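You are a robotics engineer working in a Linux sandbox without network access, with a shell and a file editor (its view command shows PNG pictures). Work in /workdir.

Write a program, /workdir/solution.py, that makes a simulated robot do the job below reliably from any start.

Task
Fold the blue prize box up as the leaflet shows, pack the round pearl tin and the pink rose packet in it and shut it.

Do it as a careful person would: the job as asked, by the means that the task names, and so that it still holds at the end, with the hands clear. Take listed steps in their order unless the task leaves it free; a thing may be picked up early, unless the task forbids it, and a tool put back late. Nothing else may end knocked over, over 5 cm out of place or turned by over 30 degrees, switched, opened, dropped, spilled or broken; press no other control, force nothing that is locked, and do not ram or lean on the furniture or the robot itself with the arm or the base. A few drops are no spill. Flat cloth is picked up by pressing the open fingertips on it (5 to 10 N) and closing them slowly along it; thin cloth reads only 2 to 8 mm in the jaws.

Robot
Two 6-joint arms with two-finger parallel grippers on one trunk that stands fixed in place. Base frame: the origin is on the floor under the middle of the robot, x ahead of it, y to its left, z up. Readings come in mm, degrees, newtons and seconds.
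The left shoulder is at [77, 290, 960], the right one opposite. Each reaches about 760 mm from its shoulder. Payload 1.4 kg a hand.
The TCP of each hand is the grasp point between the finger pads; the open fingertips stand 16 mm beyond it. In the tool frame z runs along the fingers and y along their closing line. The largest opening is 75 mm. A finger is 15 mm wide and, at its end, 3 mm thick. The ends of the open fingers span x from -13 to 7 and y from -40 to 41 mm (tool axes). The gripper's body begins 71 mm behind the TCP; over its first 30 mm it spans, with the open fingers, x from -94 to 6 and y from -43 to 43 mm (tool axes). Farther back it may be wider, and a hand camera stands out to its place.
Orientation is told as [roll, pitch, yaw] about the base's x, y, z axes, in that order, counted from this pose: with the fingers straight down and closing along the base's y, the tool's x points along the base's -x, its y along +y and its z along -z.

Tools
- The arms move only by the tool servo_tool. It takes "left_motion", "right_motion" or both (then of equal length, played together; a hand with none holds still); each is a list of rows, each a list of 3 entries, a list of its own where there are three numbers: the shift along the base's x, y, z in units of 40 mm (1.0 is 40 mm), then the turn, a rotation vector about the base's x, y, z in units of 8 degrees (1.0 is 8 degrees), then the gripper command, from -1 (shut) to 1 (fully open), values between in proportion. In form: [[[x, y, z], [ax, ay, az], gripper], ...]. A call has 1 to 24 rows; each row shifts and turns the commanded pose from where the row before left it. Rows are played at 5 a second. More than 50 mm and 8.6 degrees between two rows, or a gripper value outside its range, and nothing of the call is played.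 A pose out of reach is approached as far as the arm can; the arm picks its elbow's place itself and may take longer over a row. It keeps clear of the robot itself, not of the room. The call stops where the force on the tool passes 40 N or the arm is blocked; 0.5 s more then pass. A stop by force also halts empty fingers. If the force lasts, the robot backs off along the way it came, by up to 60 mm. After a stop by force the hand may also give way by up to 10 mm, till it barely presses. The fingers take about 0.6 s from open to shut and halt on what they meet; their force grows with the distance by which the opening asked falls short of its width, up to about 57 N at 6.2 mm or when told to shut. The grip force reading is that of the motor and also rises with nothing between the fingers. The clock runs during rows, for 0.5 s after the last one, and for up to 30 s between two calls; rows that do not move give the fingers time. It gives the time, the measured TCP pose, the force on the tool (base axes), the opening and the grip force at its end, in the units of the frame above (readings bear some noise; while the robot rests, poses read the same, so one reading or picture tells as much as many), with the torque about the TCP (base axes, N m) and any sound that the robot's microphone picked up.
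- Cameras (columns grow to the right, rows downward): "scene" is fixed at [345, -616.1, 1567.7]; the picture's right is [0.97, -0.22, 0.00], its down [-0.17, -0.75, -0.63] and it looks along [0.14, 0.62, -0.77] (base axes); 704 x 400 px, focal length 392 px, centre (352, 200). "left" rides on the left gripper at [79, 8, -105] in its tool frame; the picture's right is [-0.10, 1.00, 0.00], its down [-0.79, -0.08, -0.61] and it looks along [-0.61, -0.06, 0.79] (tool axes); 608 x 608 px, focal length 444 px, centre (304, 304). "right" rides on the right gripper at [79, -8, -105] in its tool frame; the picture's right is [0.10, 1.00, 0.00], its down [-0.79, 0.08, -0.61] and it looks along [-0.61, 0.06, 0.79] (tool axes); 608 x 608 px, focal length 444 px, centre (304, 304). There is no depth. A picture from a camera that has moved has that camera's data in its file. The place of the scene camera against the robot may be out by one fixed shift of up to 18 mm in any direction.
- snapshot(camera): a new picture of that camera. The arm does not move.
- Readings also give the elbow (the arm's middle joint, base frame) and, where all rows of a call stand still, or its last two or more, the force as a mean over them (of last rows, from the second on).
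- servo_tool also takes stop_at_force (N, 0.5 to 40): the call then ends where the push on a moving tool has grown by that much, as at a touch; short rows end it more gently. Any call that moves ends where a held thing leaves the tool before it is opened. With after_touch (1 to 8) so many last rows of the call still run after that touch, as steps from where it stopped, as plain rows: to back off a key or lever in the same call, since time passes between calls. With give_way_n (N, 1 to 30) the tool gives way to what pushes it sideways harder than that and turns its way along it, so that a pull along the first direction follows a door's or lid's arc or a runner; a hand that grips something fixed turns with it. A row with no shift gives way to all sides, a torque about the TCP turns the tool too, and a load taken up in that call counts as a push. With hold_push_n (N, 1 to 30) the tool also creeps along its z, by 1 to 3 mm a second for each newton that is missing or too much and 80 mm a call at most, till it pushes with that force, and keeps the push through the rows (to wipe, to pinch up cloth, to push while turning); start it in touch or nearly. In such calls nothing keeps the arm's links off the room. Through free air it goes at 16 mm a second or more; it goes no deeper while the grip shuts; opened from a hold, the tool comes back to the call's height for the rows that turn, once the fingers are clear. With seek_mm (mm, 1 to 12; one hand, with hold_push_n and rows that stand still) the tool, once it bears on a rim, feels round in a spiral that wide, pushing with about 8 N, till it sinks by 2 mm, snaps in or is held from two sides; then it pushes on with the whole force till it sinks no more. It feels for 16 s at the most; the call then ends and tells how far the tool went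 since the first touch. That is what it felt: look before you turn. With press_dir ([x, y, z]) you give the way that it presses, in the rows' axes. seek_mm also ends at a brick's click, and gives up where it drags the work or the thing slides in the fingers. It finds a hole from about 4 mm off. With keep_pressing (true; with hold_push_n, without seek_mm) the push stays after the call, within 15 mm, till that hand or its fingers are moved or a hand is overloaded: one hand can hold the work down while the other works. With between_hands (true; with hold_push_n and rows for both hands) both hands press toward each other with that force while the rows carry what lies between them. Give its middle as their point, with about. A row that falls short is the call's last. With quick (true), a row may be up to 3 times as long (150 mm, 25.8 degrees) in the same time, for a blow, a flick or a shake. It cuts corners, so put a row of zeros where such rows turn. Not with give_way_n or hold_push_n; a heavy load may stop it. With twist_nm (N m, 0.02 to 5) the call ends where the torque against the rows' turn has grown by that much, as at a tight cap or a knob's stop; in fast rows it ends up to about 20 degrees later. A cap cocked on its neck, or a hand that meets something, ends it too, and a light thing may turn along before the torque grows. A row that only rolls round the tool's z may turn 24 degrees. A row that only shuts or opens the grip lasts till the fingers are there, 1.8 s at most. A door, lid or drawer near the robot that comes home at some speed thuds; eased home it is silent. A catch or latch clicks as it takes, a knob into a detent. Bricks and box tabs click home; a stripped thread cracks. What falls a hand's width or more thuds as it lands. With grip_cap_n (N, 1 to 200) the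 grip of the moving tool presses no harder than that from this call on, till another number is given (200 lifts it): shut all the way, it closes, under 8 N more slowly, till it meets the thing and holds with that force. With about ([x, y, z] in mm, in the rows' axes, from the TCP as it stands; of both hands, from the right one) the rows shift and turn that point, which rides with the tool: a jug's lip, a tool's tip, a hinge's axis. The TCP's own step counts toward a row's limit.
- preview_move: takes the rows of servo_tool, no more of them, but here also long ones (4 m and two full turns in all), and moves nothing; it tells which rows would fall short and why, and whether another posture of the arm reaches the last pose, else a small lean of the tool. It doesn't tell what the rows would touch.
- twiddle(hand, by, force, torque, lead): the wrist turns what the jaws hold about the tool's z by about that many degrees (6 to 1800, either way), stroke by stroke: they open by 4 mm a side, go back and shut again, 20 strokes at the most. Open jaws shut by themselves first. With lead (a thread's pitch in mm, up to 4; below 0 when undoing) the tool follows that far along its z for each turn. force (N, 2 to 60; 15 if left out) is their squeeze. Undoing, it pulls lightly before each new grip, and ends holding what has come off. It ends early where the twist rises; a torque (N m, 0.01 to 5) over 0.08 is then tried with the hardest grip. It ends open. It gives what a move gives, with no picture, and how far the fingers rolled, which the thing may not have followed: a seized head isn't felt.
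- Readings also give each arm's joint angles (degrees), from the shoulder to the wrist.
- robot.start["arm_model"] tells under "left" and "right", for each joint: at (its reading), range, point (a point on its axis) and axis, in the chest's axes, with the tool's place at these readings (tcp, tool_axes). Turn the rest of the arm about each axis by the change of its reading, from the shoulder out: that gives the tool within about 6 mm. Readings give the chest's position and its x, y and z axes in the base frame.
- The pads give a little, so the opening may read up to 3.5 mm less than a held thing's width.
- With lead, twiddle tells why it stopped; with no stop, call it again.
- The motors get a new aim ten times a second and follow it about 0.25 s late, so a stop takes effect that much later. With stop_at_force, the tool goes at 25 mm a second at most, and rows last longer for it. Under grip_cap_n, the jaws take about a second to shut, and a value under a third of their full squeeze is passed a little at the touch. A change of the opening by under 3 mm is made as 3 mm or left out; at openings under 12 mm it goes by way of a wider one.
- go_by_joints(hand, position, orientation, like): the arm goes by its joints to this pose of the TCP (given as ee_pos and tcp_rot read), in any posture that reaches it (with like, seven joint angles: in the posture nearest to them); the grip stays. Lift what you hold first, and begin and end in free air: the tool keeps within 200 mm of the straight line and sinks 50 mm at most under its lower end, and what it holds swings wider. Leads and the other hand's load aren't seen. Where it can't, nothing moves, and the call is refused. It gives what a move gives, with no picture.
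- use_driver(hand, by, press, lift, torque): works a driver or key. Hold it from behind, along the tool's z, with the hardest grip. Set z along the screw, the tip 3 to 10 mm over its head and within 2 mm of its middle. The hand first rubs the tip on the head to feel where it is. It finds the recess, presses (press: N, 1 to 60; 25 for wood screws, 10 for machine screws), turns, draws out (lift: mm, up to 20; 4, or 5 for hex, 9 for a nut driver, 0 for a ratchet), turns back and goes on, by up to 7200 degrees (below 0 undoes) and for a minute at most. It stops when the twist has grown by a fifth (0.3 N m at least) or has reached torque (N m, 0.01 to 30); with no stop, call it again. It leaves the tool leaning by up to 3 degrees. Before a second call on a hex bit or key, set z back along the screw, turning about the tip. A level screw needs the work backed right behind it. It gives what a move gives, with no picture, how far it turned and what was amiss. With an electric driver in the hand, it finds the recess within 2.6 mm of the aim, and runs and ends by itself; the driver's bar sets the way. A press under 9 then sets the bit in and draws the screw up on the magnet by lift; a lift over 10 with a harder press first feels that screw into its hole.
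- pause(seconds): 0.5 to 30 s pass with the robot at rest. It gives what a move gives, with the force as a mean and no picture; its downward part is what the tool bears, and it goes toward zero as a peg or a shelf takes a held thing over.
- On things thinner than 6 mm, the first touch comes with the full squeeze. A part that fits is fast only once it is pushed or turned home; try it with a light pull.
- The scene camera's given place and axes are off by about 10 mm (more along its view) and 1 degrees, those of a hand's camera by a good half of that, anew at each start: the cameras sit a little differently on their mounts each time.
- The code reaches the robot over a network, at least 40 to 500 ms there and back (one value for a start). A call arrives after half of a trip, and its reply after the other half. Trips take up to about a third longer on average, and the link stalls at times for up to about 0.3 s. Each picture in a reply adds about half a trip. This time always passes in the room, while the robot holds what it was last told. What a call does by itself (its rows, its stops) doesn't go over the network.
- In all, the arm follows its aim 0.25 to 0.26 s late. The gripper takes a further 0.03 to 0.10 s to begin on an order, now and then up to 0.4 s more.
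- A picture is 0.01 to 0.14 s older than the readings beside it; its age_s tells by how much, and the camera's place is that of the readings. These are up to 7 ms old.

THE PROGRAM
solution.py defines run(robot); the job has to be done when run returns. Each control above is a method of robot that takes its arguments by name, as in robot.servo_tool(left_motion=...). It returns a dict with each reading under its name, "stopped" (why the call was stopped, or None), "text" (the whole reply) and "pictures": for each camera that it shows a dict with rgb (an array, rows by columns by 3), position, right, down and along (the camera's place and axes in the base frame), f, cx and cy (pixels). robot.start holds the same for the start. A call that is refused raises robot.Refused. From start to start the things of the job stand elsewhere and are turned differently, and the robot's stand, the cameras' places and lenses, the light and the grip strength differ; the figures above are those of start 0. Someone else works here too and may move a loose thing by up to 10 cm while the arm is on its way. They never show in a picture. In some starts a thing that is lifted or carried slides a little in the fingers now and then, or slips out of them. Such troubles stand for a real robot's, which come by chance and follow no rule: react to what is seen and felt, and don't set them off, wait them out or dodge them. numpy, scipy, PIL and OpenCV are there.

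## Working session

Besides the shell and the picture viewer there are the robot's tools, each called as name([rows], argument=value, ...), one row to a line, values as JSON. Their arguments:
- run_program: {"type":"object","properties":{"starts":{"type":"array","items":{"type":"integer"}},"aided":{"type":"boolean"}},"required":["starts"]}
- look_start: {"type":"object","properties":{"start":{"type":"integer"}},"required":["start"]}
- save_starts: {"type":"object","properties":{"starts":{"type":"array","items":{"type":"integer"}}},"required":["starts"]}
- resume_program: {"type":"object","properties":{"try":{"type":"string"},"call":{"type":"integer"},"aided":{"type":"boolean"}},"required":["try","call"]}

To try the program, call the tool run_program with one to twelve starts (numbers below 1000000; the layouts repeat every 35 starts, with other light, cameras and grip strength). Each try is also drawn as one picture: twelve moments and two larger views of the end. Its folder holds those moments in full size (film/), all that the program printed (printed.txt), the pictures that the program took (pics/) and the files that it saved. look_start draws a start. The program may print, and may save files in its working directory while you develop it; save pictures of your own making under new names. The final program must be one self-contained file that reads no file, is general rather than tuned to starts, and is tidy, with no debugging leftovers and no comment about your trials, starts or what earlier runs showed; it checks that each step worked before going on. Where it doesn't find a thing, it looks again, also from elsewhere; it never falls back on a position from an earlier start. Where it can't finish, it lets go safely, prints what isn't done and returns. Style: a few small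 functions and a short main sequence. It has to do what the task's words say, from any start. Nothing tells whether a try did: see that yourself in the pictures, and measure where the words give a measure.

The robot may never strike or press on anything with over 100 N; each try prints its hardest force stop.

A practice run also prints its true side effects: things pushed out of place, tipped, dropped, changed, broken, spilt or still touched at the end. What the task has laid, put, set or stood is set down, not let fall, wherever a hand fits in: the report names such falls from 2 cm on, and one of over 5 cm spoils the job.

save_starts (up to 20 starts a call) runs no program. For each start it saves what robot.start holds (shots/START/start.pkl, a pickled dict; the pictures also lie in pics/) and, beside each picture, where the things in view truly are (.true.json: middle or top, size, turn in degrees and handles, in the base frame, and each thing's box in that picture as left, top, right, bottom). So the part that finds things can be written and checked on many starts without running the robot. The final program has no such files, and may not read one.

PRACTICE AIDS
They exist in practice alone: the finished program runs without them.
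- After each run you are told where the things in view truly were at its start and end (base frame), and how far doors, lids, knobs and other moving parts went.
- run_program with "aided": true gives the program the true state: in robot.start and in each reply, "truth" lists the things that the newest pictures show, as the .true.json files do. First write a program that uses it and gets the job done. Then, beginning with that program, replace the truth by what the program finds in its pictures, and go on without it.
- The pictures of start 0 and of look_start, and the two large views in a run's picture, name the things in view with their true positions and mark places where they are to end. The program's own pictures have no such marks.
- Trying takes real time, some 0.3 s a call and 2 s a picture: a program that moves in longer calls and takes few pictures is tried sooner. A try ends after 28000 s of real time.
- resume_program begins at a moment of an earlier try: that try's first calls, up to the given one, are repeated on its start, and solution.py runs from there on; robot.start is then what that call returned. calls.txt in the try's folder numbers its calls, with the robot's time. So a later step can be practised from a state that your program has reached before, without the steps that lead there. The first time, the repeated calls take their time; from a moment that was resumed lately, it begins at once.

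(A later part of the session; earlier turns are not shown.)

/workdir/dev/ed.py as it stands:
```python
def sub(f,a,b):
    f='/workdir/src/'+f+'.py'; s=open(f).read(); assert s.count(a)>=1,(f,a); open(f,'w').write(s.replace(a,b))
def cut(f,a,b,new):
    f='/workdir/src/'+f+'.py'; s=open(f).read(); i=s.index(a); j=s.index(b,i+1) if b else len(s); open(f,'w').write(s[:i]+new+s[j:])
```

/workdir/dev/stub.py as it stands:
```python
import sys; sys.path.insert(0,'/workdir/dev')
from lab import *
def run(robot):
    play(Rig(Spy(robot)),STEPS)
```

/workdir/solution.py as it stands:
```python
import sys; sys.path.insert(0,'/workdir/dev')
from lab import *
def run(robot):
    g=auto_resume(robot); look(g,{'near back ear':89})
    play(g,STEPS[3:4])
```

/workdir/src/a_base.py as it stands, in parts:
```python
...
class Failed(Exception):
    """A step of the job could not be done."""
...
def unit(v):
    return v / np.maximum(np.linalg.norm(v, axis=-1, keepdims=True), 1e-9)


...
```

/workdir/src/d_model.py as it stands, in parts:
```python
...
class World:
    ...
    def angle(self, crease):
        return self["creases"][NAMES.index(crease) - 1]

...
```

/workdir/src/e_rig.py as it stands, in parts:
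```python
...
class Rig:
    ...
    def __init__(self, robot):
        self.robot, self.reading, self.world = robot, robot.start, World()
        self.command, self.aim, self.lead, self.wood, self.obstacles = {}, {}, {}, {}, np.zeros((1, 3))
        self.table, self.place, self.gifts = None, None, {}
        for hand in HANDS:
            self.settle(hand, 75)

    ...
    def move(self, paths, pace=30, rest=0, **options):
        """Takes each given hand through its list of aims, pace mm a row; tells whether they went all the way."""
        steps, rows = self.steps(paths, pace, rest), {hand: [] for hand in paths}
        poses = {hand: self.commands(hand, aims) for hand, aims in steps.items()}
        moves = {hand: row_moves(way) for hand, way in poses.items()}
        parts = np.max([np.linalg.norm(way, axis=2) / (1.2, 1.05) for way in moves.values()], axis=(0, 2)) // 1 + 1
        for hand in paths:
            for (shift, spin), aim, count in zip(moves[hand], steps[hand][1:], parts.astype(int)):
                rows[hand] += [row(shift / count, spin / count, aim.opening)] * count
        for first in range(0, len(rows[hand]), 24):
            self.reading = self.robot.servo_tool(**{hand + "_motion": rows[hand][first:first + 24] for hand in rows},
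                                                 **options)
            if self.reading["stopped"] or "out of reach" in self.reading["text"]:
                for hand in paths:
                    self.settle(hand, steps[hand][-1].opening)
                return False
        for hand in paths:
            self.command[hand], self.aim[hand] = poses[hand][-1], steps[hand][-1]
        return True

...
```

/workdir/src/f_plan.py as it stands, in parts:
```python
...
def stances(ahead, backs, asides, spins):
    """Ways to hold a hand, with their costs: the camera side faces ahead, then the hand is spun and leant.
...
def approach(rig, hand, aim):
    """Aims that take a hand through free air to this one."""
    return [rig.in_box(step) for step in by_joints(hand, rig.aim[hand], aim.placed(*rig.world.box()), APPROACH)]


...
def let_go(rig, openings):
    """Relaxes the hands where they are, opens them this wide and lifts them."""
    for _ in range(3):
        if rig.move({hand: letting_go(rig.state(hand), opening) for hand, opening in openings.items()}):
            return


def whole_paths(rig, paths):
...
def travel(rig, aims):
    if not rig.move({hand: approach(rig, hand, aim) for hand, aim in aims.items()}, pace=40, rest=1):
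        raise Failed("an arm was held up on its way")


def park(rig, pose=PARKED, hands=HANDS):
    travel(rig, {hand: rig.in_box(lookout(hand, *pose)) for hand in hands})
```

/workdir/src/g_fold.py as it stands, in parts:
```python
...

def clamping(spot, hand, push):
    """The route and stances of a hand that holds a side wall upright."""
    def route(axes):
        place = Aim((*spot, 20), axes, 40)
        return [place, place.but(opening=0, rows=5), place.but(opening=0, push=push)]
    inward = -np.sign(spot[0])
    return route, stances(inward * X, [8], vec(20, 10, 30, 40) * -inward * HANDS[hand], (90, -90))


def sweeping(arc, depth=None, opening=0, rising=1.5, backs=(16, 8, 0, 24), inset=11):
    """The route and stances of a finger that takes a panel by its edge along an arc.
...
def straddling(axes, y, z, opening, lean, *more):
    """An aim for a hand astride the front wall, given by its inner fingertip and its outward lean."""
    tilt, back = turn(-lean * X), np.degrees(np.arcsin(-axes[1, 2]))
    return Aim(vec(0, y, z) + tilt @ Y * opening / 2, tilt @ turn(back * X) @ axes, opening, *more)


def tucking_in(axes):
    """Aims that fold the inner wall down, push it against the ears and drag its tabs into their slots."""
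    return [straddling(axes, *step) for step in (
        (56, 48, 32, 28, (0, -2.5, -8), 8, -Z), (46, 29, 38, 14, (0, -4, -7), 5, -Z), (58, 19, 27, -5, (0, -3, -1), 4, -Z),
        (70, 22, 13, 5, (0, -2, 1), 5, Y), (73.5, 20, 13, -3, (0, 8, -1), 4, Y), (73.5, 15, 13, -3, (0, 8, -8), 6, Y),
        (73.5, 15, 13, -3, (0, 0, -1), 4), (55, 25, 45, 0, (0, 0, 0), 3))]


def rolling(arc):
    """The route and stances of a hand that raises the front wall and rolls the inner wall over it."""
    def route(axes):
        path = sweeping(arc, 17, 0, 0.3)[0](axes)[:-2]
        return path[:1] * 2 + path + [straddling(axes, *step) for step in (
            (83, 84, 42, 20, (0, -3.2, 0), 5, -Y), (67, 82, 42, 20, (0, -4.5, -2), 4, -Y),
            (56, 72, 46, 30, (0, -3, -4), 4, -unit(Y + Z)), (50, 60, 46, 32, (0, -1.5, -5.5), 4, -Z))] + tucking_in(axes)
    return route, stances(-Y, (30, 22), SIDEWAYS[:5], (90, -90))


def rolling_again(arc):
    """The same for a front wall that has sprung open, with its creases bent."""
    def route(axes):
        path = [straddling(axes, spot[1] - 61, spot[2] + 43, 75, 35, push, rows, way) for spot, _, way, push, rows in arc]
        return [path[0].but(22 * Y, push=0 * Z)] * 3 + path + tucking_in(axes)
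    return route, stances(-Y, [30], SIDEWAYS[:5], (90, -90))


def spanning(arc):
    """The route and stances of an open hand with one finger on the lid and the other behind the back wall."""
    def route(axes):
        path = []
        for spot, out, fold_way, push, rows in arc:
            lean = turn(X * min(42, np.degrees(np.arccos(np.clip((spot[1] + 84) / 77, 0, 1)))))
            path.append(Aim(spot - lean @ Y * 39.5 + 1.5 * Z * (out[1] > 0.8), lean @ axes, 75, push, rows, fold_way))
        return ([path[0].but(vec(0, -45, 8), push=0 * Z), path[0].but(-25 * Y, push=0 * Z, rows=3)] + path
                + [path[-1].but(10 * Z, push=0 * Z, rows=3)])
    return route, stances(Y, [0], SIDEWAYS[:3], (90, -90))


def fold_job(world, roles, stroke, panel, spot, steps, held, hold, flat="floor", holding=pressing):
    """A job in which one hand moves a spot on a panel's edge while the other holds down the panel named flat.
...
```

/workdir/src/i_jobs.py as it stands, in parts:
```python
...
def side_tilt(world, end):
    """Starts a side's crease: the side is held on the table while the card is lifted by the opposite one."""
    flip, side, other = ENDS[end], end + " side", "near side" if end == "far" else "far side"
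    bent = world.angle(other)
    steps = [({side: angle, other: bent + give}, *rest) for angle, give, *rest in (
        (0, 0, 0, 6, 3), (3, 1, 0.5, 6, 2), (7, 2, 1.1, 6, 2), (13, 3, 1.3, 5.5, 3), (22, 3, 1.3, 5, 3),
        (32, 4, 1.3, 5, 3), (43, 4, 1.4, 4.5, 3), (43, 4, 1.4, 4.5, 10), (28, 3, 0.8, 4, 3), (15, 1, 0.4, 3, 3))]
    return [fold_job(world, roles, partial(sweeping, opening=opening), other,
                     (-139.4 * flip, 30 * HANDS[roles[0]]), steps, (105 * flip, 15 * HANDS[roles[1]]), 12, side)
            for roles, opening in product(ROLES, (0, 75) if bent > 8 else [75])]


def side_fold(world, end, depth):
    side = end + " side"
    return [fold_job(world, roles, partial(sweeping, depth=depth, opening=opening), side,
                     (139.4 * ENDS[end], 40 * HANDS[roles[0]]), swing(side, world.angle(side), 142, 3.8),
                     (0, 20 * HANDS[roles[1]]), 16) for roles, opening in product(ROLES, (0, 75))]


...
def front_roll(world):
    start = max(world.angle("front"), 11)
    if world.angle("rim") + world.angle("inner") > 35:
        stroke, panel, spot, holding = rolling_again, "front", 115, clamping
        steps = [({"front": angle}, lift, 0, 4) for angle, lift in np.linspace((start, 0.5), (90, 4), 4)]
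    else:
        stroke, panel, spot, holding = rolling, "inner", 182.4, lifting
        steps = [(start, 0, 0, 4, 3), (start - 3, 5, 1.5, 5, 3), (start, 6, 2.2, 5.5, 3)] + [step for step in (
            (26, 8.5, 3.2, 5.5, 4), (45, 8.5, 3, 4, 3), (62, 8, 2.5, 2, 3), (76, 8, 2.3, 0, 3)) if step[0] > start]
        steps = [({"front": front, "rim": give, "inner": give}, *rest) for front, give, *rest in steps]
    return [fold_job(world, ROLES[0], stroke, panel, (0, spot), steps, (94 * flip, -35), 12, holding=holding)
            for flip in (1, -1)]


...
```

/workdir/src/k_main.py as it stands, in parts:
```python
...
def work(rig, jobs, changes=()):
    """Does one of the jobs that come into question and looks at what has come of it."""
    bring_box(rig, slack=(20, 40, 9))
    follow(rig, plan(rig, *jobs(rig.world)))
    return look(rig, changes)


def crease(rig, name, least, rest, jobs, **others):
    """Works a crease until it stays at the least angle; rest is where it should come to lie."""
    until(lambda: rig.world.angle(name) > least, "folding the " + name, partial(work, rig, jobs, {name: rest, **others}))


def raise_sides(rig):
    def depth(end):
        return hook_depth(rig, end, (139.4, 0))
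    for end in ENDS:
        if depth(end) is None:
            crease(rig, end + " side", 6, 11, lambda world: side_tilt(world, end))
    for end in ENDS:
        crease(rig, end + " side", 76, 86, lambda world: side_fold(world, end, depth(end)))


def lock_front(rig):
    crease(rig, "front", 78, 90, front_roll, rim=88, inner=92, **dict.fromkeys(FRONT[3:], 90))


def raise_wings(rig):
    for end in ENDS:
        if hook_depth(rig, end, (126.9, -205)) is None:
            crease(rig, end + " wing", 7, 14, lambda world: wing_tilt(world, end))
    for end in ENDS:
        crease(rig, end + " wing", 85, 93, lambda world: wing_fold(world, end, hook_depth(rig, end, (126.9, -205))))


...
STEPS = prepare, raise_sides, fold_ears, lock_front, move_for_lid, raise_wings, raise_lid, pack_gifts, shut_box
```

```bash
cd /workdir; bash dev/L 068 190,400
```

```text
#### runs/068_start7
190 . 15 m(-4,0,-1) d(-2,-14,-1.9) l(4,60,49) r(-95,-46,20) rim=63 FS=83 FFE=102 NFE=96
191 . 16 m(-4,1,1) d(-3,-13,-1.8) l(3,60,39) r(-95,-45,20) rim=93 FS=91 FFE=97 NFE=90
192 . 17 m(2,-0,0) d(-3,-14,-1.8) l(-3,56,24) r(-96,-46,19) rim=99 inner=33 FFE=93
193 . 18 m(5,1,2) d(-3,-14,-1.8) l(-5,61,18) r(-95,-46,19) inner=57
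194 . 19 m(4,-1,2) d(-2,-13,-1.7) l(-4,68,20) r(-95,-46,20) rim=76 inner=94 FS=89 FFE=90
195 . 20 m(6,-1,-1) d(-1,-15,-1.1) l(-6,71,22) r(-94,-48,19) rim=72 inner=101 x=372 y=7 yaw=1
196 . 21 m(6,-1,-6) d(-1,-14,-0.9) l(-6,71,22) r(-93,-48,19)
197 . 25 m(4,-3,1) d(-1,-14,-0.9) l(-3,71,84) r(-90,-39,90) front=83 rim=54 inner=70 NS=87 y=23 tilt=8
look 200 0.77 (378,14,1) e(5,2,0.7) front=52/52 rim=54/52 inner=56/57 FFE=85/86 NFE=88/87
== 200 front t=418  plan 1s l lean(-10,35) yaw 6 o75 r lean(-8,-20) yaw 93 o40
 glance 204 0.87 3518 (-0.4,0.4,0.0) (-0.4,0.4,-0.1)
205 . 4 m(0,-7,0) d(-0,-7,-0.1) l(-0,73,48) o 72.8 r(-94,-42,20) front=52 inner=56 FS=82 FFE=86 NS=82 NFE=87 y=12 tilt=0
206 . 4 m(-2,-1,1) d(-1,-6,-0.1) l(1,68,47) o 72.8 r(-95,-41,20) front=56
207 . 5 m(-2,-2,-0) d(-1,-6,-0.3) l(2,62,53) o 72.8 r(-95,-41,20) front=66 rim=51 inner=54 FFE=91 NS=84 yaw=-1 tilt=2
208 . 6 m(-2,-2,-1) d(-1,-7,-0.4) l(1,55,56) o 72.9 r(-96,-41,19) front=81 rim=48 inner=52 FFE=102
209 . 7 m(-3,-5,0) d(-1,-7,-0.6) l(2,50,56) o 72.9 r(-96,-41,19) front=91 rim=45 FS=84 FFE=110 NFE=94 y=10
 ! 210 ['stopped in row 8 (right hand): the held thing left the tool; the commanded pose is now the measured one']
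210 . 8 m(-1,-5,1) d(1,-11,-1.9) l(5,64,40) r(-94,-42,19) front=87 rim=38 inner=82 FFE=89 NFE=89 x=375 y=7
211 . 8 m(-2,-2,2) d(0,-10,-1.8) l(5,62,38) r(-95,-42,19) rim=40 yaw=-3 tilt=0
212 . 9 m(-0,-4,-2) d(-0,-10,-2.1) l(3,58,26) r(-95,-42,19) o 2.2 inner=94
 ! 213 ['stopped in row 4 (right hand): the held thing left the tool; the commanded pose is now the measured one']
213 . 10 m(3,-5,-6) d(1,-13,-3.3) l(3,64,26) r(-95,-42,19) rim=59 inner=100 FS=87 NS=87 y=5 tilt=4
 ! 214 ['stopped in row 1 (right hand): the held thing left the tool; the commanded pose is now the measured one']
214 . 10 m(3,-6,-6) d(1,-14,-3.5) l(3,64,26) r(-95,-43,19) rim=62 inner=97
215 . 10 m(3,-2,-6) d(0,-13,-3.2) l(2,60,26) r(-96,-43,19) front=91 inner=93 FFE=92 NFE=92 y=3
216 . 11 m(2,-2,-6) d(-0,-13,-3.3) l(2,66,28) r(-96,-43,19) rim=69 inner=106 FFE=90 NFE=90
217 . 12 m(7,-5,-7) d(4,-13,-2.0) l(1,72,28) r(-91,-45,20) y=6
218 . 13 m(4,-3,-1) d(3,-11,-1.8) l(2,72,16) r(-92,-43,20) o 2.4 inner=108
219 . 17 m(0,2,-1) d(3,-11,-1.8) l(5,65,86) r(-94,-35,86) front=53 rim=52 inner=59 FS=82 FFE=85 NS=82 NFE=86 x=371 y=-0 tilt=0
look 222 0.72 (376,2,-2) e(5,2,0.3)
== 222 front t=464  plan 1s l lean(-0,35) yaw 0 o75 r lean(-8,-20) yaw 93 o40
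 glance 226 0.90 3606 (-0.1,0.3,0.0) (-0.1,0.3,-0.1)
227 . 4 m(-4,2,-2) d(-2,-1,0.4) l(1,70,50) r(-96,-36,17) NS=92 NFE=89 x=366 tilt=11
228 . 5 m(2,4,-1) d(-2,-1,0.4) l(-4,62,54) r(-96,-37,16)
229 . 6 m(0,-0,1) d(-3,-1,0.4) l(-4,59,54) r(-97,-36,16) front=59 FFE=90
230 . 7 m(-0,-4,0) d(-4,-2,-0.1) l(-3,55,56) r(-98,-36,16) front=71 rim=48 inner=56 FFE=98
231 . 8 m(-1,3,-0) d(-3,-2,-0.3) l(-2,66,41) o 44.5 r(-97,-36,17) front=67 rim=12 inner=109 FS=90 FFE=88 NS=90 y=-2 tilt=8
232 . 9 m(-3,-2,-10) d(-0,-8,-3.5) l(7,58,35) o 41.7 r(-96,-38,17) o 2.6 front=74 rim=-0 inner=120 FFE=96 NFE=93 x=369 y=-8 yaw=-6 tilt=5
233 . 9 m(-2,-1,-10) d(-0,-9,-3.8) l(6,56,34) o 41.3 r(-96,-38,18) o 2.7 front=76 FS=92 FFE=98
234 . 9 m(-2,-1,-9) d(-1,-9,-3.9) l(6,56,34) o 41.1 r(-97,-38,17) o 2.7
235 . 10 m(-1,9,-12) d(0,-13,-5.4) l(8,49,33) o 39.4 r(-96,-39,17) o 2.4 front=88 rim=-2 inner=127 FS=86 FFE=89 NS=92 NFE=99 y=-13 yaw=-8
236 . 10 m(-1,10,-11) d(1,-13,-4.9) l(8,49,31) o 38.4 r(-96,-39,17) o 2.4 inner=128
 ! 237 ['stopped in row 1 (right hand): the held thing left the tool; the commanded pose is now the measured one']
237 . 10 m(-4,2,4) d(-0,-11,-4.5) l(10,58,16) r(-96,-38,17) front=90 rim=40 inner=117 NS=88 NFE=90 y=-10
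look 241 0.71 (371,-23,-7) e(5,3,0.0) rim=45/26 inner=56/74
== 241 front t=501  plan 1s l lean(-10,35) yaw 6 o75 r lean(-8,-20) yaw 93 o40
 glance 245 0.84 3205 (-0.9,0.2,-0.0) (-1.3,0.5,-0.0)
246 . 4 m(-5,4,-0) d(-3,-2,1.1) l(0,68,48) r(-96,-39,14) front=52 rim=26 inner=74 FS=81 FFE=86 NFE=88 x=363 y=-25 tilt=8
247 . 5 m(3,4,0) d(-3,-2,1.1) l(-7,61,52) r(-96,-39,13) front=54 NS=91 tilt=10
248 . 6 m(3,0,1) d(-3,-2,1.1) l(-7,58,54) r(-96,-39,13) front=64
249 . 7 m(2,-4,2) d(-3,-2,1.0) l(-6,54,54) r(-97,-39,13) front=75
250 . 8 m(-3,5,-1) d(-3,-3,0.8) l(-1,63,42) o 50.7 r(-97,-39,14) rim=4 inner=104 NS=89 tilt=7
251 . 9 m(-4,-2,-6) d(-2,-4,0.1) l(2,62,31) o 43.2 r(-96,-39,15) o 2.4 front=77 rim=-0 inner=117 FS=87 FFE=88 NS=87 NFE=90 tilt=3
252 . 9 m(-4,-3,-6) d(-3,-5,-0.2) l(2,62,31) o 41.8 r(-97,-40,15) o 2.4 rim=-2 inner=120 y=-27
253 . 9 m(-5,-3,-6) d(-3,-5,-0.2) l(2,62,31) o 41.8 r(-97,-40,15) o 2.4 NFE=88
 ! 254 ['stopped in row 4 (right hand): the held thing left the tool; the commanded pose is now the measured one']
254 . 10 m(-3,-1,1) d(-4,-5,-0.4) l(-1,67,19) r(-98,-39,14) front=90 rim=40 inner=117 FFE=90 NS=90 tilt=7
 ! 255 ['stopped in row 1 (right hand): the held thing left the tool; the commanded pose is now the measured one']
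255 . 10 m(-3,-2,1) d(-4,-5,-0.5) l(-0,68,19) r(-98,-40,14)
256 . 10 m(-3,2,3) d(-7,-5,-0.4) l(-3,65,17) r(-101,-40,14) x=359
 ! 257 ['stopped in row 2 (right hand): the held thing left the tool; the commanded pose is now the measured one']
257 . 11 m(-3,3,4) d(-6,-5,-0.6) l(-2,68,17) o 21.6 r(-100,-39,14) rim=45
258 . 11 m(-3,-0,3) d(-8,-5,0.3) l(-5,72,19) r(-101,-40,13) rim=54 inner=121
259 . 12 m(4,-5,1) d(-6,-1,2.7) l(-13,84,20) r(-98,-40,14) rim=59 x=355 y=-20 yaw=-4 tilt=9
260 . 13 m(3,-5,2) d(-6,-1,2.8) l(-14,84,14) r(-98,-40,15) o 2.2 NS=88 tilt=5
261 . 17 m(-0,3,-3) d(-6,-1,2.8) l(-10,74,88) r(-94,-35,84) front=52 rim=25 inner=74 FS=82 FFE=86 NS=79 y=-33 tilt=0
look 264 0.73 (358,-31,-5) e(4,2,0.2) rim=45/25 inner=56/74 NFE=85/89
FAILED front did not come off
264 front=52 rim=25 inner=74 FS=82 FFE=86 FBE=85 NS=79 NFE=89 NBE=89 x=354 y=-33 yaw=-5
real 238 s
```

```bash
cd /workdir/dev; python - <<'EOF'
from ed import *
cut('g_fold','def tucking_in(axes):','def spanning(arc)','''def tucking_in(axes):
    """Aims that fold the inner wall down, ease it over the floor, pinch it home and drag its tabs into their slots."""
    return [straddling(axes, *step) for step in (
        (46, 29, 38, 14, (0, -4, -7), 5, -Z), (58, 19, 27, -5, (0, -3, -1), 4, -Z), (75, 22, 7, 5, (0, -2, 1), 5),
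        (75, 20, 7, -7, (0, 0, -6), 6, Y), (73.5, 18, 7, -3, (0, 8, -7), 3), (73.5, 14, 11, -2, (0, 8, -9), 1),
        (73.5, 14, 11, -2, (0, 8, -9), 4, Y), (73.5, 15, 11, 0, (0, 0, -1), 4), (55, 25, 45, 0, (0, 0, 0), 3))]


def rolling(arc):
    """The route and stances of a hand that raises the front wall and rolls the inner wall over it."""
    def route(axes):
        path = sweeping(arc, 17, 0, 0.3)[0](axes)[:-2]
        return path[:1] * 2 + path + [straddling(axes, *step) for step in (
            (83, 84, 42, 20, (0, -3.2, 0), 5, -Y), (67, 82, 42, 20, (0, -4.5, -2), 4, -Y),
            (56, 72, 46, 30, (0, -3, -4), 4, -unit(Y + Z)), (50, 60, 46, 32, (0, -1.5, -5.5), 4, -Z),
            (56, 48, 32, 28, (0, -2.5, -8), 8, -Z))] + tucking_in(axes)
    return route, stances(-Y, (30, 22), SIDEWAYS[:5], (90, -90))


def rolling_again(arc):
    """The same for a front wall that has sprung open, with its creases bent."""
    def route(axes):
        path = [straddling(axes, spot[1] - 61, spot[2] + 43, 75, 35, push, rows, way) for spot, _, way, push, rows in arc]
        return [path[0].but(22 * Y, push=0 * Z)] * 3 + path + [straddling(axes, *step) for step in (
            (42, 72, 56, 42, (0, -5, 0), 4), (39, 52, 50, 28, (0, -5, -5), 5, -Z))] + tucking_in(axes)
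    return route, stances(-Y, [30], SIDEWAYS[:5], (90, -90))


''')
sub('g_fold','def clamping(spot, hand, push):\n    """The route and stances of a hand that holds a side wall upright."""','def clamping(spot, hand, push, lean=8):\n    """The route and stances of a hand that holds a side wall, which leans outwards."""')
sub('g_fold','stances(inward * X, [8],','stances(inward * X, [lean],')
sub('i_jobs','"front", 115, clamping','"front", 115, partial(clamping, lean=0)')
sub('i_jobs','(90, 4), 4)]','(90, 5), 4)]')
EOF
```

```text
(no output)
```

resume_program(try="066_start7", call=172, aided=true)

```text
start 7: the program ran to its end; ended at 419 s after 27 calls; force stops 0; side effects: none; picture: runs/069_start7/film.png
truly, at the start (base frame, mm): blue prize box middle [472.0, -150.0, 752.0], turned -20.0 degrees; round pearl tin middle [508.0, 340.0, 760.0], turned -49.0 degrees; blue prize box inside top [472.0, -148.0, 753.0], turned -20.0 degrees; pink rose packet middle [642.0, -406.0, 760.0], turned 95.0 degrees; blue prize box inner wall middle [416.0, -300.0, 751.0], turned to 0.0 degrees (shut 90.0, open 0.0); blue prize box wall top middle [425.0, -275.0, 752.0], turned to 0.0 degrees (shut 90.0, open 0.0); blue prize box left front ear middle [326.0, -210.0, 752.0], turned to 0.0 degrees (shut 90.0, open 0.0); blue prize box front wall middle [435.0, -249.0, 752.0], turned to 0.0 degrees (shut 90.0, open 0.0); blue prize box left lid wing middle [446.0, 83.0, 751.0], turned to 0.0 degrees (shut 90.0, open 0.0); cotton craft rag middle [628.0, -672.0, 951.0], its own corners [[742.0, -562.0, 951.0], [524.0, -556.0, 951.0], [518.0, -776.0, 951.0], [735.0, -782.0, 951.0]], 100% lying open; blue prize box right front ear middle [543.0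, -291.0, 752.0], turned to -0.0 degrees (shut 90.0, open 0.0)
truly, at the end (base frame, mm): blue prize box middle [377.0, -13.0, 751.0], turned -3.0 degrees; round pearl tin middle [508.0, 340.0, 760.0], turned -49.0 degrees; blue prize box inside top [377.0, -11.0, 753.0], turned -3.0 degrees; pink rose packet middle [642.0, -406.0, 760.0], turned 95.0 degrees; blue prize box lid flap middle [391.0, 289.0, 752.0], turned to 0.2 degrees (shut 90.0, open 0.0); blue prize box left lid wing middle [281.0, 201.0, 752.0], turned to 0.2 degrees (shut 90.0, open 0.0); blue prize box lid middle [387.0, 193.0, 752.0], turned to -0.1 degrees (shut 90.0, open 0.0); blue prize box wall top middle [373.0, -92.0, 800.0], turned to 82.1 degrees (shut 90.0, open 0.0); blue prize box front wall middle [373.0, -95.0, 776.0], turned to 89.5 degrees (shut 90.0, open 0.0); blue prize box inner wall middle [373.0, -88.0, 777.0], turned to 96.9 degrees (shut 90.0, open 0.0); blue prize box right lid wing middle [492.0, 191.0, 752.0], turned to 1.2 degrees (shut 90.0, open 0.0); blue prize box right front ear middle [436.0, -94.0, 776.0], turned to 89.6 degrees (shut 90.0, open 0.0); blue prize box back wall middle [382.0, 93.0, 752.0], turned to 0.1 degrees (shut 90.0, open 0.0); blue prize box left back ear middle [316.0, 68.0, 775.0], turned to 89.4 degrees (shut 90.0, open 0.0); blue prize box right back ear middle [446.0, 64.0, 776.0], turned to 85.4 degrees (shut 90.0, open 0.0); blue prize box left side middle [285.0, -9.0, 776.0], turned to 90.3 degrees (shut 90.0, open 0.0)
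truly, parts that move: blue prize box inner wall turns from 90 (shut) to 0 (open) degrees: 0 at the start, 0 to 101 on the way, 96.9 at the end; blue prize box wall top turns from 90 (shut) to 0 (open) degrees: 0 at the start, 0 to 98.6 on the way, 82.1 at the end; blue prize box left front ear turns from 90 (shut) to 0 (open) degrees: 0 at the start, 0 to 101.8 on the way, 89.6 at the end; blue prize box front wall turns from 90 (shut) to 0 (open) degrees: 0 at the start, 0 to 91 on the way, 89.5 at the end; blue prize box left lid wing turns from 90 (shut) to 0 (open) degrees: 0 at the start, 0 to 0.2 on the way, 0.2 at the end; blue prize box right front ear turns from 90 (shut) to 0 (open) degrees: -0 at the start, -0 to 102.1 on the way, 89.6 at the end; blue prize box lid flap turns from 90 (shut) to 0 (open) degrees: 0.2 at the start, 0.2 to 0.2 on the way, 0.2 at the end; blue prize box lid turns from 90 (shut) to 0 (open) degrees: 0 at the start, -0.3 to 0.6 on the way, -0.1 at the end
```

```bash
cd /workdir; bash dev/L 069 190,400
```

```text
#### runs/069_start7
190 . 15 m(-3,0,-2) d(0,-13,-2.1) l(6,62,49) r(-92,-45,20) rim=61 FS=83 FFE=102 NFE=96
191 . 16 m(-3,1,2) d(0,-13,-2.0) l(6,63,38) r(-93,-45,19) front=88 rim=97 FS=91 FFE=94 NFE=90
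192 . 17 m(3,1,3) d(-0,-13,-1.9) l(-1,57,22) r(-93,-45,19) front=90 rim=99 inner=36 FFE=92
193 . 18 m(5,2,2) d(-0,-13,-1.9) l(-3,63,18) r(-93,-45,20) inner=56
 ! 194 ['heard: click, click']
194 . 20 m(8,-0,1) d(2,-11,-0.9) l(-4,74,20) o 10.0 r(-90,-44,20) rim=79 inner=101 FS=89 FFE=90 y=9
195 . 23 m(7,-4,7) d(4,-10,0.5) l(-4,80,7) r(-87,-45,19) rim=82 inner=98 y=13 yaw=3
196 . 27 m(1,-2,-1) d(4,-10,0.5) l(2,76,86) r(-87,-38,90)
look 199 0.76 (382,15,3) e(5,2,0.1) front=89/90 rim=88/82 inner=92/97 FS=88 FFE=87/90 NS=84/90 NFE=89
DONE
199 front=90 rim=82 inner=97 FS=89 FFE=90 FBE=85 NS=90 NFE=90 NBE=89 x=377 y=13 yaw=3
```

```bash
cd /workdir/dev; python - <<'EOF'
from ed import *
cut('i_jobs','    steps = [({side: angle, other: bent + give}','    return [fold_job(world, roles, partial(sweeping, opening=opening), other','''    steps = [({side: angle, other: bent + give}, *rest) for angle, give, *rest in (
        (0, 0, 0, 6, 3), (2, 1, 0.4, 6, 3), (4, 1.5, 0.8, 6, 3), (7, 2, 1.1, 6, 4), (10, 2.5, 1.2, 6, 4), (14, 3, 1.3, 6, 4),
        (22, 3, 1.3, 5.5, 5), (32, 4, 1.3, 5, 4), (43, 4, 1.4, 4.5, 4), (43, 4, 1.4, 4.5, 10), (28, 3, 0.8, 4, 3),
        (15, 1, 0.4, 3, 3))]
''')
sub('i_jobs','world.angle(side), 142, 3.8','world.angle(side), 138, 3.8')
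cut('k_main','def lock_front(rig):','def raise_wings','''def lock_front(rig):
    upright = dict.fromkeys(["far side", "near side", *FRONT[3:]], 90)
    crease(rig, "front", 78, 90, front_roll, rim=82, inner=97, **upright)
    if "click" not in rig.heard:
        work(rig, rim_press)


''')
sub('e_rig','self.table, self.place, self.gifts = None, None, {}','self.table, self.place, self.gifts, self.heard = None, None, {}, ""')
sub('e_rig','''            if self.reading["stopped"] or''','''            self.heard += "".join(re.findall("heard:(.*)", self.reading["text"]))
            if self.reading["stopped"] or''')
sub('k_main','crease(rig, end + " side", 76, 86,','crease(rig, end + " side", 74, 81,')
sub('f_plan','''    if not rig.move({hand: approach(rig, hand, aim) for hand, aim in aims.items()}, pace=40, rest=1):
        raise Failed("an arm was held up on its way")''','''    for _ in range(3):
        if rig.move({hand: approach(rig, hand, aim) for hand, aim in aims.items()}, pace=40, rest=1):
            return
        let_go(rig, dict.fromkeys(aims, 75))
    raise Failed("an arm was held up on its way")''')
open('/workdir/src/k_main.py','a').write('''

def run(robot):
    rig, left = Rig(robot), list(STEPS)
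    try:
        while left:
            left[0](rig)
            del left[0]
    except (Failed, robot.Refused) as trouble:
        print(f"Stopped: {trouble}. Not done:", ", ".join(step.__name__.replace("_", " ") for step in left))
        with suppress(Failed, robot.Refused):
            let_go(rig, dict.fromkeys(HANDS, 75))
            park(rig)
''')
EOF
cp stub.py ../solution.py
```

```text
(no output)
```

run_program(starts=[15,5,11,22], aided=true)

```text
start 15: the program ran to its end; ended at 788 s after 394 calls; force stops 0; side effects: none; picture: runs/070_start15/film.png
truly, at the start (base frame, mm): blue prize box middle [461.0, -76.0, 751.0], turned -175.0 degrees; round pearl tin middle [360.0, 229.0, 760.0], turned 10.0 degrees; blue prize box inside top [461.0, -78.0, 753.0], turned -175.0 degrees; pink rose packet middle [588.0, -475.0, 760.0], turned -86.0 degrees; blue prize box right back ear middle [355.0, -191.0, 751.0], turned to 0.0 degrees (shut 90.0, open 0.0); blue prize box right front ear middle [337.0, 21.0, 751.0], turned to -0.0 degrees (shut 90.0, open 0.0); blue prize box right lid wing middle [375.0, -294.0, 751.0], turned to 0.0 degrees (shut 90.0, open 0.0); blue prize box right side middle [346.0, -86.0, 751.0], turned to 0.0 degrees (shut 90.0, open 0.0); blue prize box back wall middle [470.0, -181.0, 751.0], turned to -0.0 degrees (shut 90.0, open 0.0); blue prize box lid middle [479.0, -281.0, 751.0], turned to 0.0 degrees (shut 90.0, open 0.0); blue prize box wall top middle [449.0, 57.0, 751.0], turned to -0.0 degrees (shut 90.0, open 0.0); blue prize box inner wall middle [447.0, 84.0, 751.0], turned to 0.0 degrees (shut 90.0, open 0.0); blue prize box front wall middle [452.0, 30.0, 751.0], turned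 to -0.0 degrees (shut 90.0, open 0.0); blue prize box lid flap middle [488.0, -377.0, 751.0], turned to 0.0 degrees (shut 90.0, open 0.0); blue prize box left back ear middle [585.0, -170.0, 751.0], turned to 0.0 degrees (shut 90.0, open 0.0); blue prize box left lid wing middle [585.0, -275.0, 751.0], turned to 0.0 degrees (shut 90.0, open 0.0)
truly, at the end (base frame, mm): blue prize box middle [391.0, 77.0, 751.0], turned 179.0 degrees; blue prize box wall top middle [393.0, 156.0, 800.0], turned to 80.0 degrees (shut 90.0, open 0.0); blue prize box front wall middle [394.0, 159.0, 776.0], turned to 89.5 degrees (shut 90.0, open 0.0); blue prize box lid flap middle [393.0, 147.0, 781.0], turned to 87.2 degrees (shut 90.0, open 0.0); blue prize box inner wall middle [393.0, 152.0, 777.0], turned to 99.0 degrees (shut 90.0, open 0.0); blue prize box lid middle [391.0, 70.0, 800.0], turned to 92.4 degrees (shut 90.0, open 0.0); blue prize box right lid wing middle [304.0, 75.0, 781.0], turned to 87.9 degrees (shut 90.0, open 0.0); blue prize box right side middle [300.0, 79.0, 776.0], turned to 89.4 degrees (shut 90.0, open 0.0); blue prize box left lid wing middle [479.0, 71.0, 781.0], turned to 88.7 degrees (shut 90.0, open 0.0); blue prize box left side middle [483.0, 75.0, 776.0], turned to 89.2 degrees (shut 90.0, open 0.0); blue prize box back wall middle [389.0, -6.0, 776.0], turned to 87.3 degrees (shut 90.0, open 0.0); box leaflet middle [748.0, -184.0, 883.0], turned -99.0 degrees
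truly, parts that move: blue prize box right back ear turns from 90 (shut) to 0 (open) degrees: 0 at the start, -2 to 151.8 on the way, 85.3 at the end; blue prize box right front ear turns from 90 (shut) to 0 (open) degrees: -0 at the start, -2 to 150.6 on the way, 89.6 at the end; blue prize box right lid wing turns from 90 (shut) to 0 (open) degrees: 0 at the start, 0 to 151.2 on the way, 87.9 at the end; blue prize box right side turns from 90 (shut) to 0 (open) degrees: 0 at the start, -0.1 to 135.4 on the way, 89.4 at the end; blue prize box back wall turns from 90 (shut) to 0 (open) degrees: -0 at the start, -1.2 to 90.5 on the way, 87.3 at the end; blue prize box lid turns from 90 (shut) to 0 (open) degrees: 0 at the start, -1 to 92.4 on the way, 92.4 at the end; blue prize box wall top turns from 90 (shut) to 0 (open) degrees: -0 at the start, -0 to 98.3 on the way, 80 at the end; blue prize box inner wall turns from 90 (shut) to 0 (open) degrees: 0 at the start, 0 to 101 on the way, 99 at the end

start 5: the program ran to its end; ended at 777 s after 375 calls; force stops 0; side effects: none; picture: runs/070_start5/film.png
truly, at the start (base frame, mm): blue prize box middle [317.0, -15.0, 751.0], turned 176.0 degrees; round pearl tin middle [344.0, 264.0, 760.0], turned -54.0 degrees; blue prize box inside top [317.0, -17.0, 753.0], turned 176.0 degrees; blue prize box wall top middle [327.0, 117.0, 751.0], turned to -0.0 degrees (shut 90.0, open 0.0); blue prize box front wall middle [325.0, 90.0, 751.0], turned to -0.0 degrees (shut 90.0, open 0.0); blue prize box inner wall middle [329.0, 144.0, 751.0], turned to 0.0 degrees (shut 90.0, open 0.0); blue prize box right front ear middle [210.0, 100.0, 751.0], turned to -0.0 degrees (shut 90.0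, open 0.0); blue prize box back wall middle [309.0, -121.0, 751.0], turned to -0.0 degrees (shut 90.0, open 0.0); blue prize box lid middle [302.0, -221.0, 751.0], turned to 0.0 degrees (shut 90.0, open 0.0); blue prize box left front ear middle [441.0, 83.0, 751.0], turned to -0.0 degrees (shut 90.0, open 0.0); blue prize box left back ear middle [424.0, -129.0, 751.0], turned to 0.0 degrees (shut 90.0, open 0.0); blue prize box right back ear middle [194.0, -112.0, 751.0], turned to 0.0 degrees (shut 90.0, open 0.0); blue prize box right side middle [202.0, -7.0, 751.0], turned to 0.0 degrees (shut 90.0, open 0.0); blue prize box left lid wing middle [406.0, -232.0, 751.0], turned to 0.0 degrees (shut 90.0, open 0.0); blue prize box right lid wing middle [196.0, -216.0, 751.0], turned to 0.0 degrees (shut 90.0, open 0.0); blue prize box left side middle [433.0, -24.0, 751.0], turned to 0.0 degrees (shut 90.0, open 0.0)
truly, at the end (base frame, mm): blue prize box middle [386.0, 98.0, 752.0], turned -180.0 degrees; round pearl tin middle [334.0, 304.0, 760.0], turned -53.0 degrees; blue prize box inside top [386.0, 97.0, 753.0], turned -180.0 degrees; pink rose packet middle [536.0, -349.0, 760.0], turned -42.0 degrees; blue prize box wall top middle [385.0, 177.0, 800.0], turned to 79.8 degrees (shut 90.0, open 0.0); blue prize box lid flap middle [386.0, -204.0, 752.0], turned to 0.1 degrees (shut 90.0, open 0.0); blue prize box front wall middle [385.0, 180.0, 776.0], turned to 89.5 degrees (shut 90.0, open 0.0); blue prize box inner wall middle [385.0, 173.0, 777.0], turned to 99.2 degrees (shut 90.0, open 0.0); blue prize box left front ear middle [448.0, 177.0, 776.0], turned to 89.6 degrees (shut 90.0, open 0.0); blue prize box lid middle [386.0, -108.0, 751.0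], turned to 0.0 degrees (shut 90.0, open 0.0); blue prize box right side middle [293.0, 98.0, 776.0], turned to 88.7 degrees (shut 90.0, open 0.0); blue prize box right lid wing middle [281.0, -111.0, 755.0], turned to 10.0 degrees (shut 90.0, open 0.0); blue prize box left lid wing middle [476.0, -111.0, 770.0], turned to 82.2 degrees (shut 90.0, open 0.0); blue prize box left side middle [477.0, 99.0, 776.0], turned to 89.6 degrees (shut 90.0, open 0.0); blue prize box right back ear middle [321.0, 20.0, 776.0], turned to 89.0 degrees (shut 90.0, open 0.0); blue prize box back wall middle [386.0, -7.0, 752.0], turned to -0.0 degrees (shut 90.0, open 0.0)
truly, parts that move: blue prize box wall top turns from 90 (shut) to 0 (open) degrees: -0 at the start, -0 to 98.3 on the way, 79.8 at the end; blue prize box front wall turns from 90 (shut) to 0 (open) degrees: -0 at the start, -0 to 90.8 on the way, 89.5 at the end; blue prize box inner wall turns from 90 (shut) to 0 (open) degrees: 0 at the start, 0 to 107.5 on the way, 99.2 at the end; blue prize box right front ear turns from 90 (shut) to 0 (open) degrees: -0 at the start, -1 to 157.5 on the way, 89.6 at the end; blue prize box back wall turns from 90 (shut) to 0 (open) degrees: -0 at the start, -2.5 to 12.8 on the way, -0 at the end; blue prize box lid turns from 90 (shut) to 0 (open) degrees: 0 at the start, -1.1 to 5.4 on the way, 0 at the end; blue prize box left front ear turns from 90 (shut) to 0 (open) degrees: -0 at the start, -1 to 150.5 on the way, 89.6 at the end; blue prize box left back ear turns from 90 (shut) to 0 (open) degrees: 0 at the start, -0.9 to 149 on the way, 85.9 at the end

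start 11: the program ran to its end; ended at 721 s after 366 calls; force stops 0; side effects: none; picture: runs/070_start11/film.png
truly, at the start (base frame, mm): blue prize box middle [502.0, -171.0, 751.0], turned 174.0 degrees; round pearl tin middle [447.0, 175.0, 760.0], turned -38.0 degrees; blue prize box inside top [501.0, -172.0, 753.0], turned 174.0 degrees; pink rose packet middle [619.0, -505.0, 760.0], turned 9.0 degrees; blue prize box right front ear middle [399.0, -51.0, 751.0], turned to -0.0 degrees (shut 90.0, open 0.0); blue prize box right side middle [387.0, -158.0, 751.0], turned to 0.0 degrees (shut 90.0, open 0.0); blue prize box right lid wing middle [373.0, -367.0, 751.0], turned to 0.0 degrees (shut 90.0, open 0.0); blue prize box inner wall middle [520.0, -12.0, 751.0], turned to 0.0 degrees (shut 90.0, open 0.0); blue prize box wall top middle [517.0, -38.0, 751.0], turned to -0.0 degrees (shut 90.0, open 0.0); blue prize box front wall middle [513.0, -66.0, 751.0], turned to -0.0 degrees (shut 90.0, open 0.0); blue prize box lid flap middle [468.0, -471.0, 751.0], turned to 0.0 degrees (shut 90.0, open 0.0); blue prize box lid middle [478.0, -376.0, 751.0], turned to 0.0 degrees (shut 90.0, open 0.0); blue prize box right back ear middle [375.0, -262.0, 751.0], turned to 0.0 degrees (shut 90.0, open 0.0); blue prize box left front ear middle [628.0, -77.0, 751.0], turned to -0.0 degrees (shut 90.0, open 0.0); blue prize box back wall middle [490.0, -276.0, 751.0], turned to -0.0 degrees (shut 90.0, open 0.0)
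truly, at the end (base frame, mm): blue prize box middle [441.0, 24.0, 751.0], turned -178.0 degrees; round pearl tin middle [479.0, 54.0, 763.0], turned 15.0 degrees; blue prize box inside top [441.0, 22.0, 753.0], turned -178.0 degrees; pink rose packet middle [426.0, -7.0, 763.0], turned 1.0 degrees; blue prize box lid flap middle [448.0, -219.0, 889.0], turned to 54.1 degrees (shut 90.0, open 0.0); blue prize box lid middle [446.0, -159.0, 823.0], turned to 7.1 degrees (shut 90.0, open 0.0); blue prize box left lid wing middle [534.0, -148.0, 839.0], turned to 86.9 degrees (shut 90.0, open 0.0); blue prize box right lid wing middle [357.0, -153.0, 839.0], turned to 84.3 degrees (shut 90.0, open 0.0); blue prize box wall top middle [438.0, 103.0, 800.0], turned to 82.1 degrees (shut 90.0, open 0.0); blue prize box front wall middle [438.0, 106.0, 776.0], turned to 89.5 degrees (shut 90.0, open 0.0); blue prize box left front ear middle [501.0, 104.0, 776.0], turned to 89.7 degrees (shut 90.0, open 0.0); blue prize box inner wall middle [438.0, 99.0, 777.0], turned to 97.0 degrees (shut 90.0, open 0.0); blue prize box back wall middle [444.0, -78.0, 764.0], turned to 30.6 degrees (shut 90.0, open 0.0); blue prize box left back ear middle [508.0, -55.0, 776.0], turned to 83.6 degrees (shut 90.0, open 0.0); blue prize box right back ear middle [379.0, -57.0, 775.0], turned to 87.5 degrees (shut 90.0, open 0.0); blue prize box left side middle [533.0, 27.0, 776.0], turned to 88.7 degrees (shut 90.0, open 0.0)
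truly, parts that move: blue prize box right front ear turns from 90 (shut) to 0 (open) degrees: -0 at the start, -0.4 to 155 on the way, 89.6 at the end; blue prize box right side turns from 90 (shut) to 0 (open) degrees: 0 at the start, -2.6 to 134.3 on the way, 91.1 at the end; blue prize box right lid wing turns from 90 (shut) to 0 (open) degrees: 0 at the start, -1.6 to 144.8 on the way, 84.3 at the end; blue prize box inner wall turns from 90 (shut) to 0 (open) degrees: 0 at the start, 0 to 101.6 on the way, 97 at the end; blue prize box wall top turns from 90 (shut) to 0 (open) degrees: -0 at the start, -0.1 to 98.1 on the way, 82.1 at the end; blue prize box front wall turns from 90 (shut) to 0 (open) degrees: -0 at the start, -0 to 90.6 on the way, 89.5 at the end; blue prize box lid flap turns from 90 (shut) to 0 (open) degrees: 0 at the start, 0 to 116.4 on the way, 54.1 at the end; blue prize box lid turns from 90 (shut) to 0 (open) degrees: 0 at the start, -0.9 to 28.5 on the way, 7.1 at the end

start 22: the program ran to its end; ended at 934 s after 460 calls; force stops 0; side effects: none; picture: runs/070_start22/film.png
truly, at the start (base frame, mm): blue prize box middle [464.0, 49.0, 751.0], turned -172.0 degrees; round pearl tin middle [453.0, 352.0, 760.0], turned -33.0 degrees; blue prize box inside top [465.0, 47.0, 753.0], turned -172.0 degrees; pink rose packet middle [585.0, -325.0, 760.0], turned -4.0 degrees; blue prize box right front ear middle [335.0, 140.0, 751.0], turned to -0.0 degrees (shut 90.0, open 0.0); blue prize box right side middle [350.0, 33.0, 751.0], turned to 0.0 degrees (shut 90.0, open 0.0); blue prize box front wall middle [450.0, 154.0, 751.0], turned to -0.0 degrees (shut 90.0, open 0.0); blue prize box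 wall top middle [446.0, 181.0, 751.0], turned to -0.0 degrees (shut 90.0, open 0.0); blue prize box inner wall middle [442.0, 208.0, 751.0], turned to 0.0 degrees (shut 90.0, open 0.0); blue prize box right back ear middle [364.0, -71.0, 751.0], turned to 0.0 degrees (shut 90.0, open 0.0); blue prize box left front ear middle [564.0, 171.0, 751.0], turned to -0.0 degrees (shut 90.0, open 0.0); blue prize box back wall middle [479.0, -56.0, 751.0], turned to -0.0 degrees (shut 90.0, open 0.0); blue prize box left side middle [579.0, 65.0, 751.0], turned to 0.0 degrees (shut 90.0, open 0.0); cotton craft rag middle [578.0, -672.0, 951.0], its own corners [[692.0, -562.0, 951.0], [474.0, -556.0, 951.0], [468.0, -776.0, 951.0], [685.0, -782.0, 951.0]], 100% lying open; blue prize box right lid wing middle [388.0, -173.0, 751.0], turned to 0.0 degrees (shut 90.0, open 0.0); blue prize box left back ear middle [593.0, -39.0, 751.0], turned to 0.0 degrees (shut 90.0, open 0.0)
truly, at the end (base frame, mm): blue prize box middle [400.0, 76.0, 751.0], turned 176.0 degrees; blue prize box wall top middle [406.0, 154.0, 800.0], turned to 79.5 degrees (shut 90.0, open 0.0); blue prize box front wall middle [406.0, 157.0, 776.0], turned to 89.5 degrees (shut 90.0, open 0.0); blue prize box inner wall middle [405.0, 150.0, 777.0], turned to 99.5 degrees (shut 90.0, open 0.0); blue prize box lid middle [400.0, 69.0, 796.0], turned to 94.8 degrees (shut 90.0, open 0.0); blue prize box right side middle [309.0, 82.0, 776.0], turned to 89.6 degrees (shut 90.0, open 0.0); blue prize box right lid wing middle [314.0, 77.0, 778.0], turned to 93.9 degrees (shut 90.0, open 0.0); blue prize box left side middle [492.0, 69.0, 776.0], turned to 89.6 degrees (shut 90.0, open 0.0); blue prize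 box back wall middle [394.0, -7.0, 776.0], turned to 87.6 degrees (shut 90.0, open 0.0); cotton craft rag middle [578.0, -672.0, 951.0], its own corners [[692.0, -562.0, 951.0], [474.0, -556.0, 951.0], [468.0, -776.0, 951.0], [685.0, -782.0, 951.0]], 100% lying open
truly, parts that move: blue prize box right front ear turns from 90 (shut) to 0 (open) degrees: -0 at the start, -0.1 to 151.6 on the way, 89.6 at the end; blue prize box right side turns from 90 (shut) to 0 (open) degrees: 0 at the start, 0 to 128.1 on the way, 89.6 at the end; blue prize box front wall turns from 90 (shut) to 0 (open) degrees: -0 at the start, -0 to 90.7 on the way, 89.5 at the end; blue prize box wall top turns from 90 (shut) to 0 (open) degrees: -0 at the start, -0 to 97.7 on the way, 79.5 at the end; blue prize box inner wall turns from 90 (shut) to 0 (open) degrees: 0 at the start, 0 to 109 on the way, 99.5 at the end; blue prize box right back ear turns from 90 (shut) to 0 (open) degrees: 0 at the start, -0.1 to 159 on the way, 89.5 at the end; blue prize box left front ear turns from 90 (shut) to 0 (open) degrees: -0 at the start, -2.2 to 151.1 on the way, 89.6 at the end; blue prize box back wall turns from 90 (shut) to 0 (open) degrees: -0 at the start, -1.2 to 90.5 on the way, 87.6 at the end
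```

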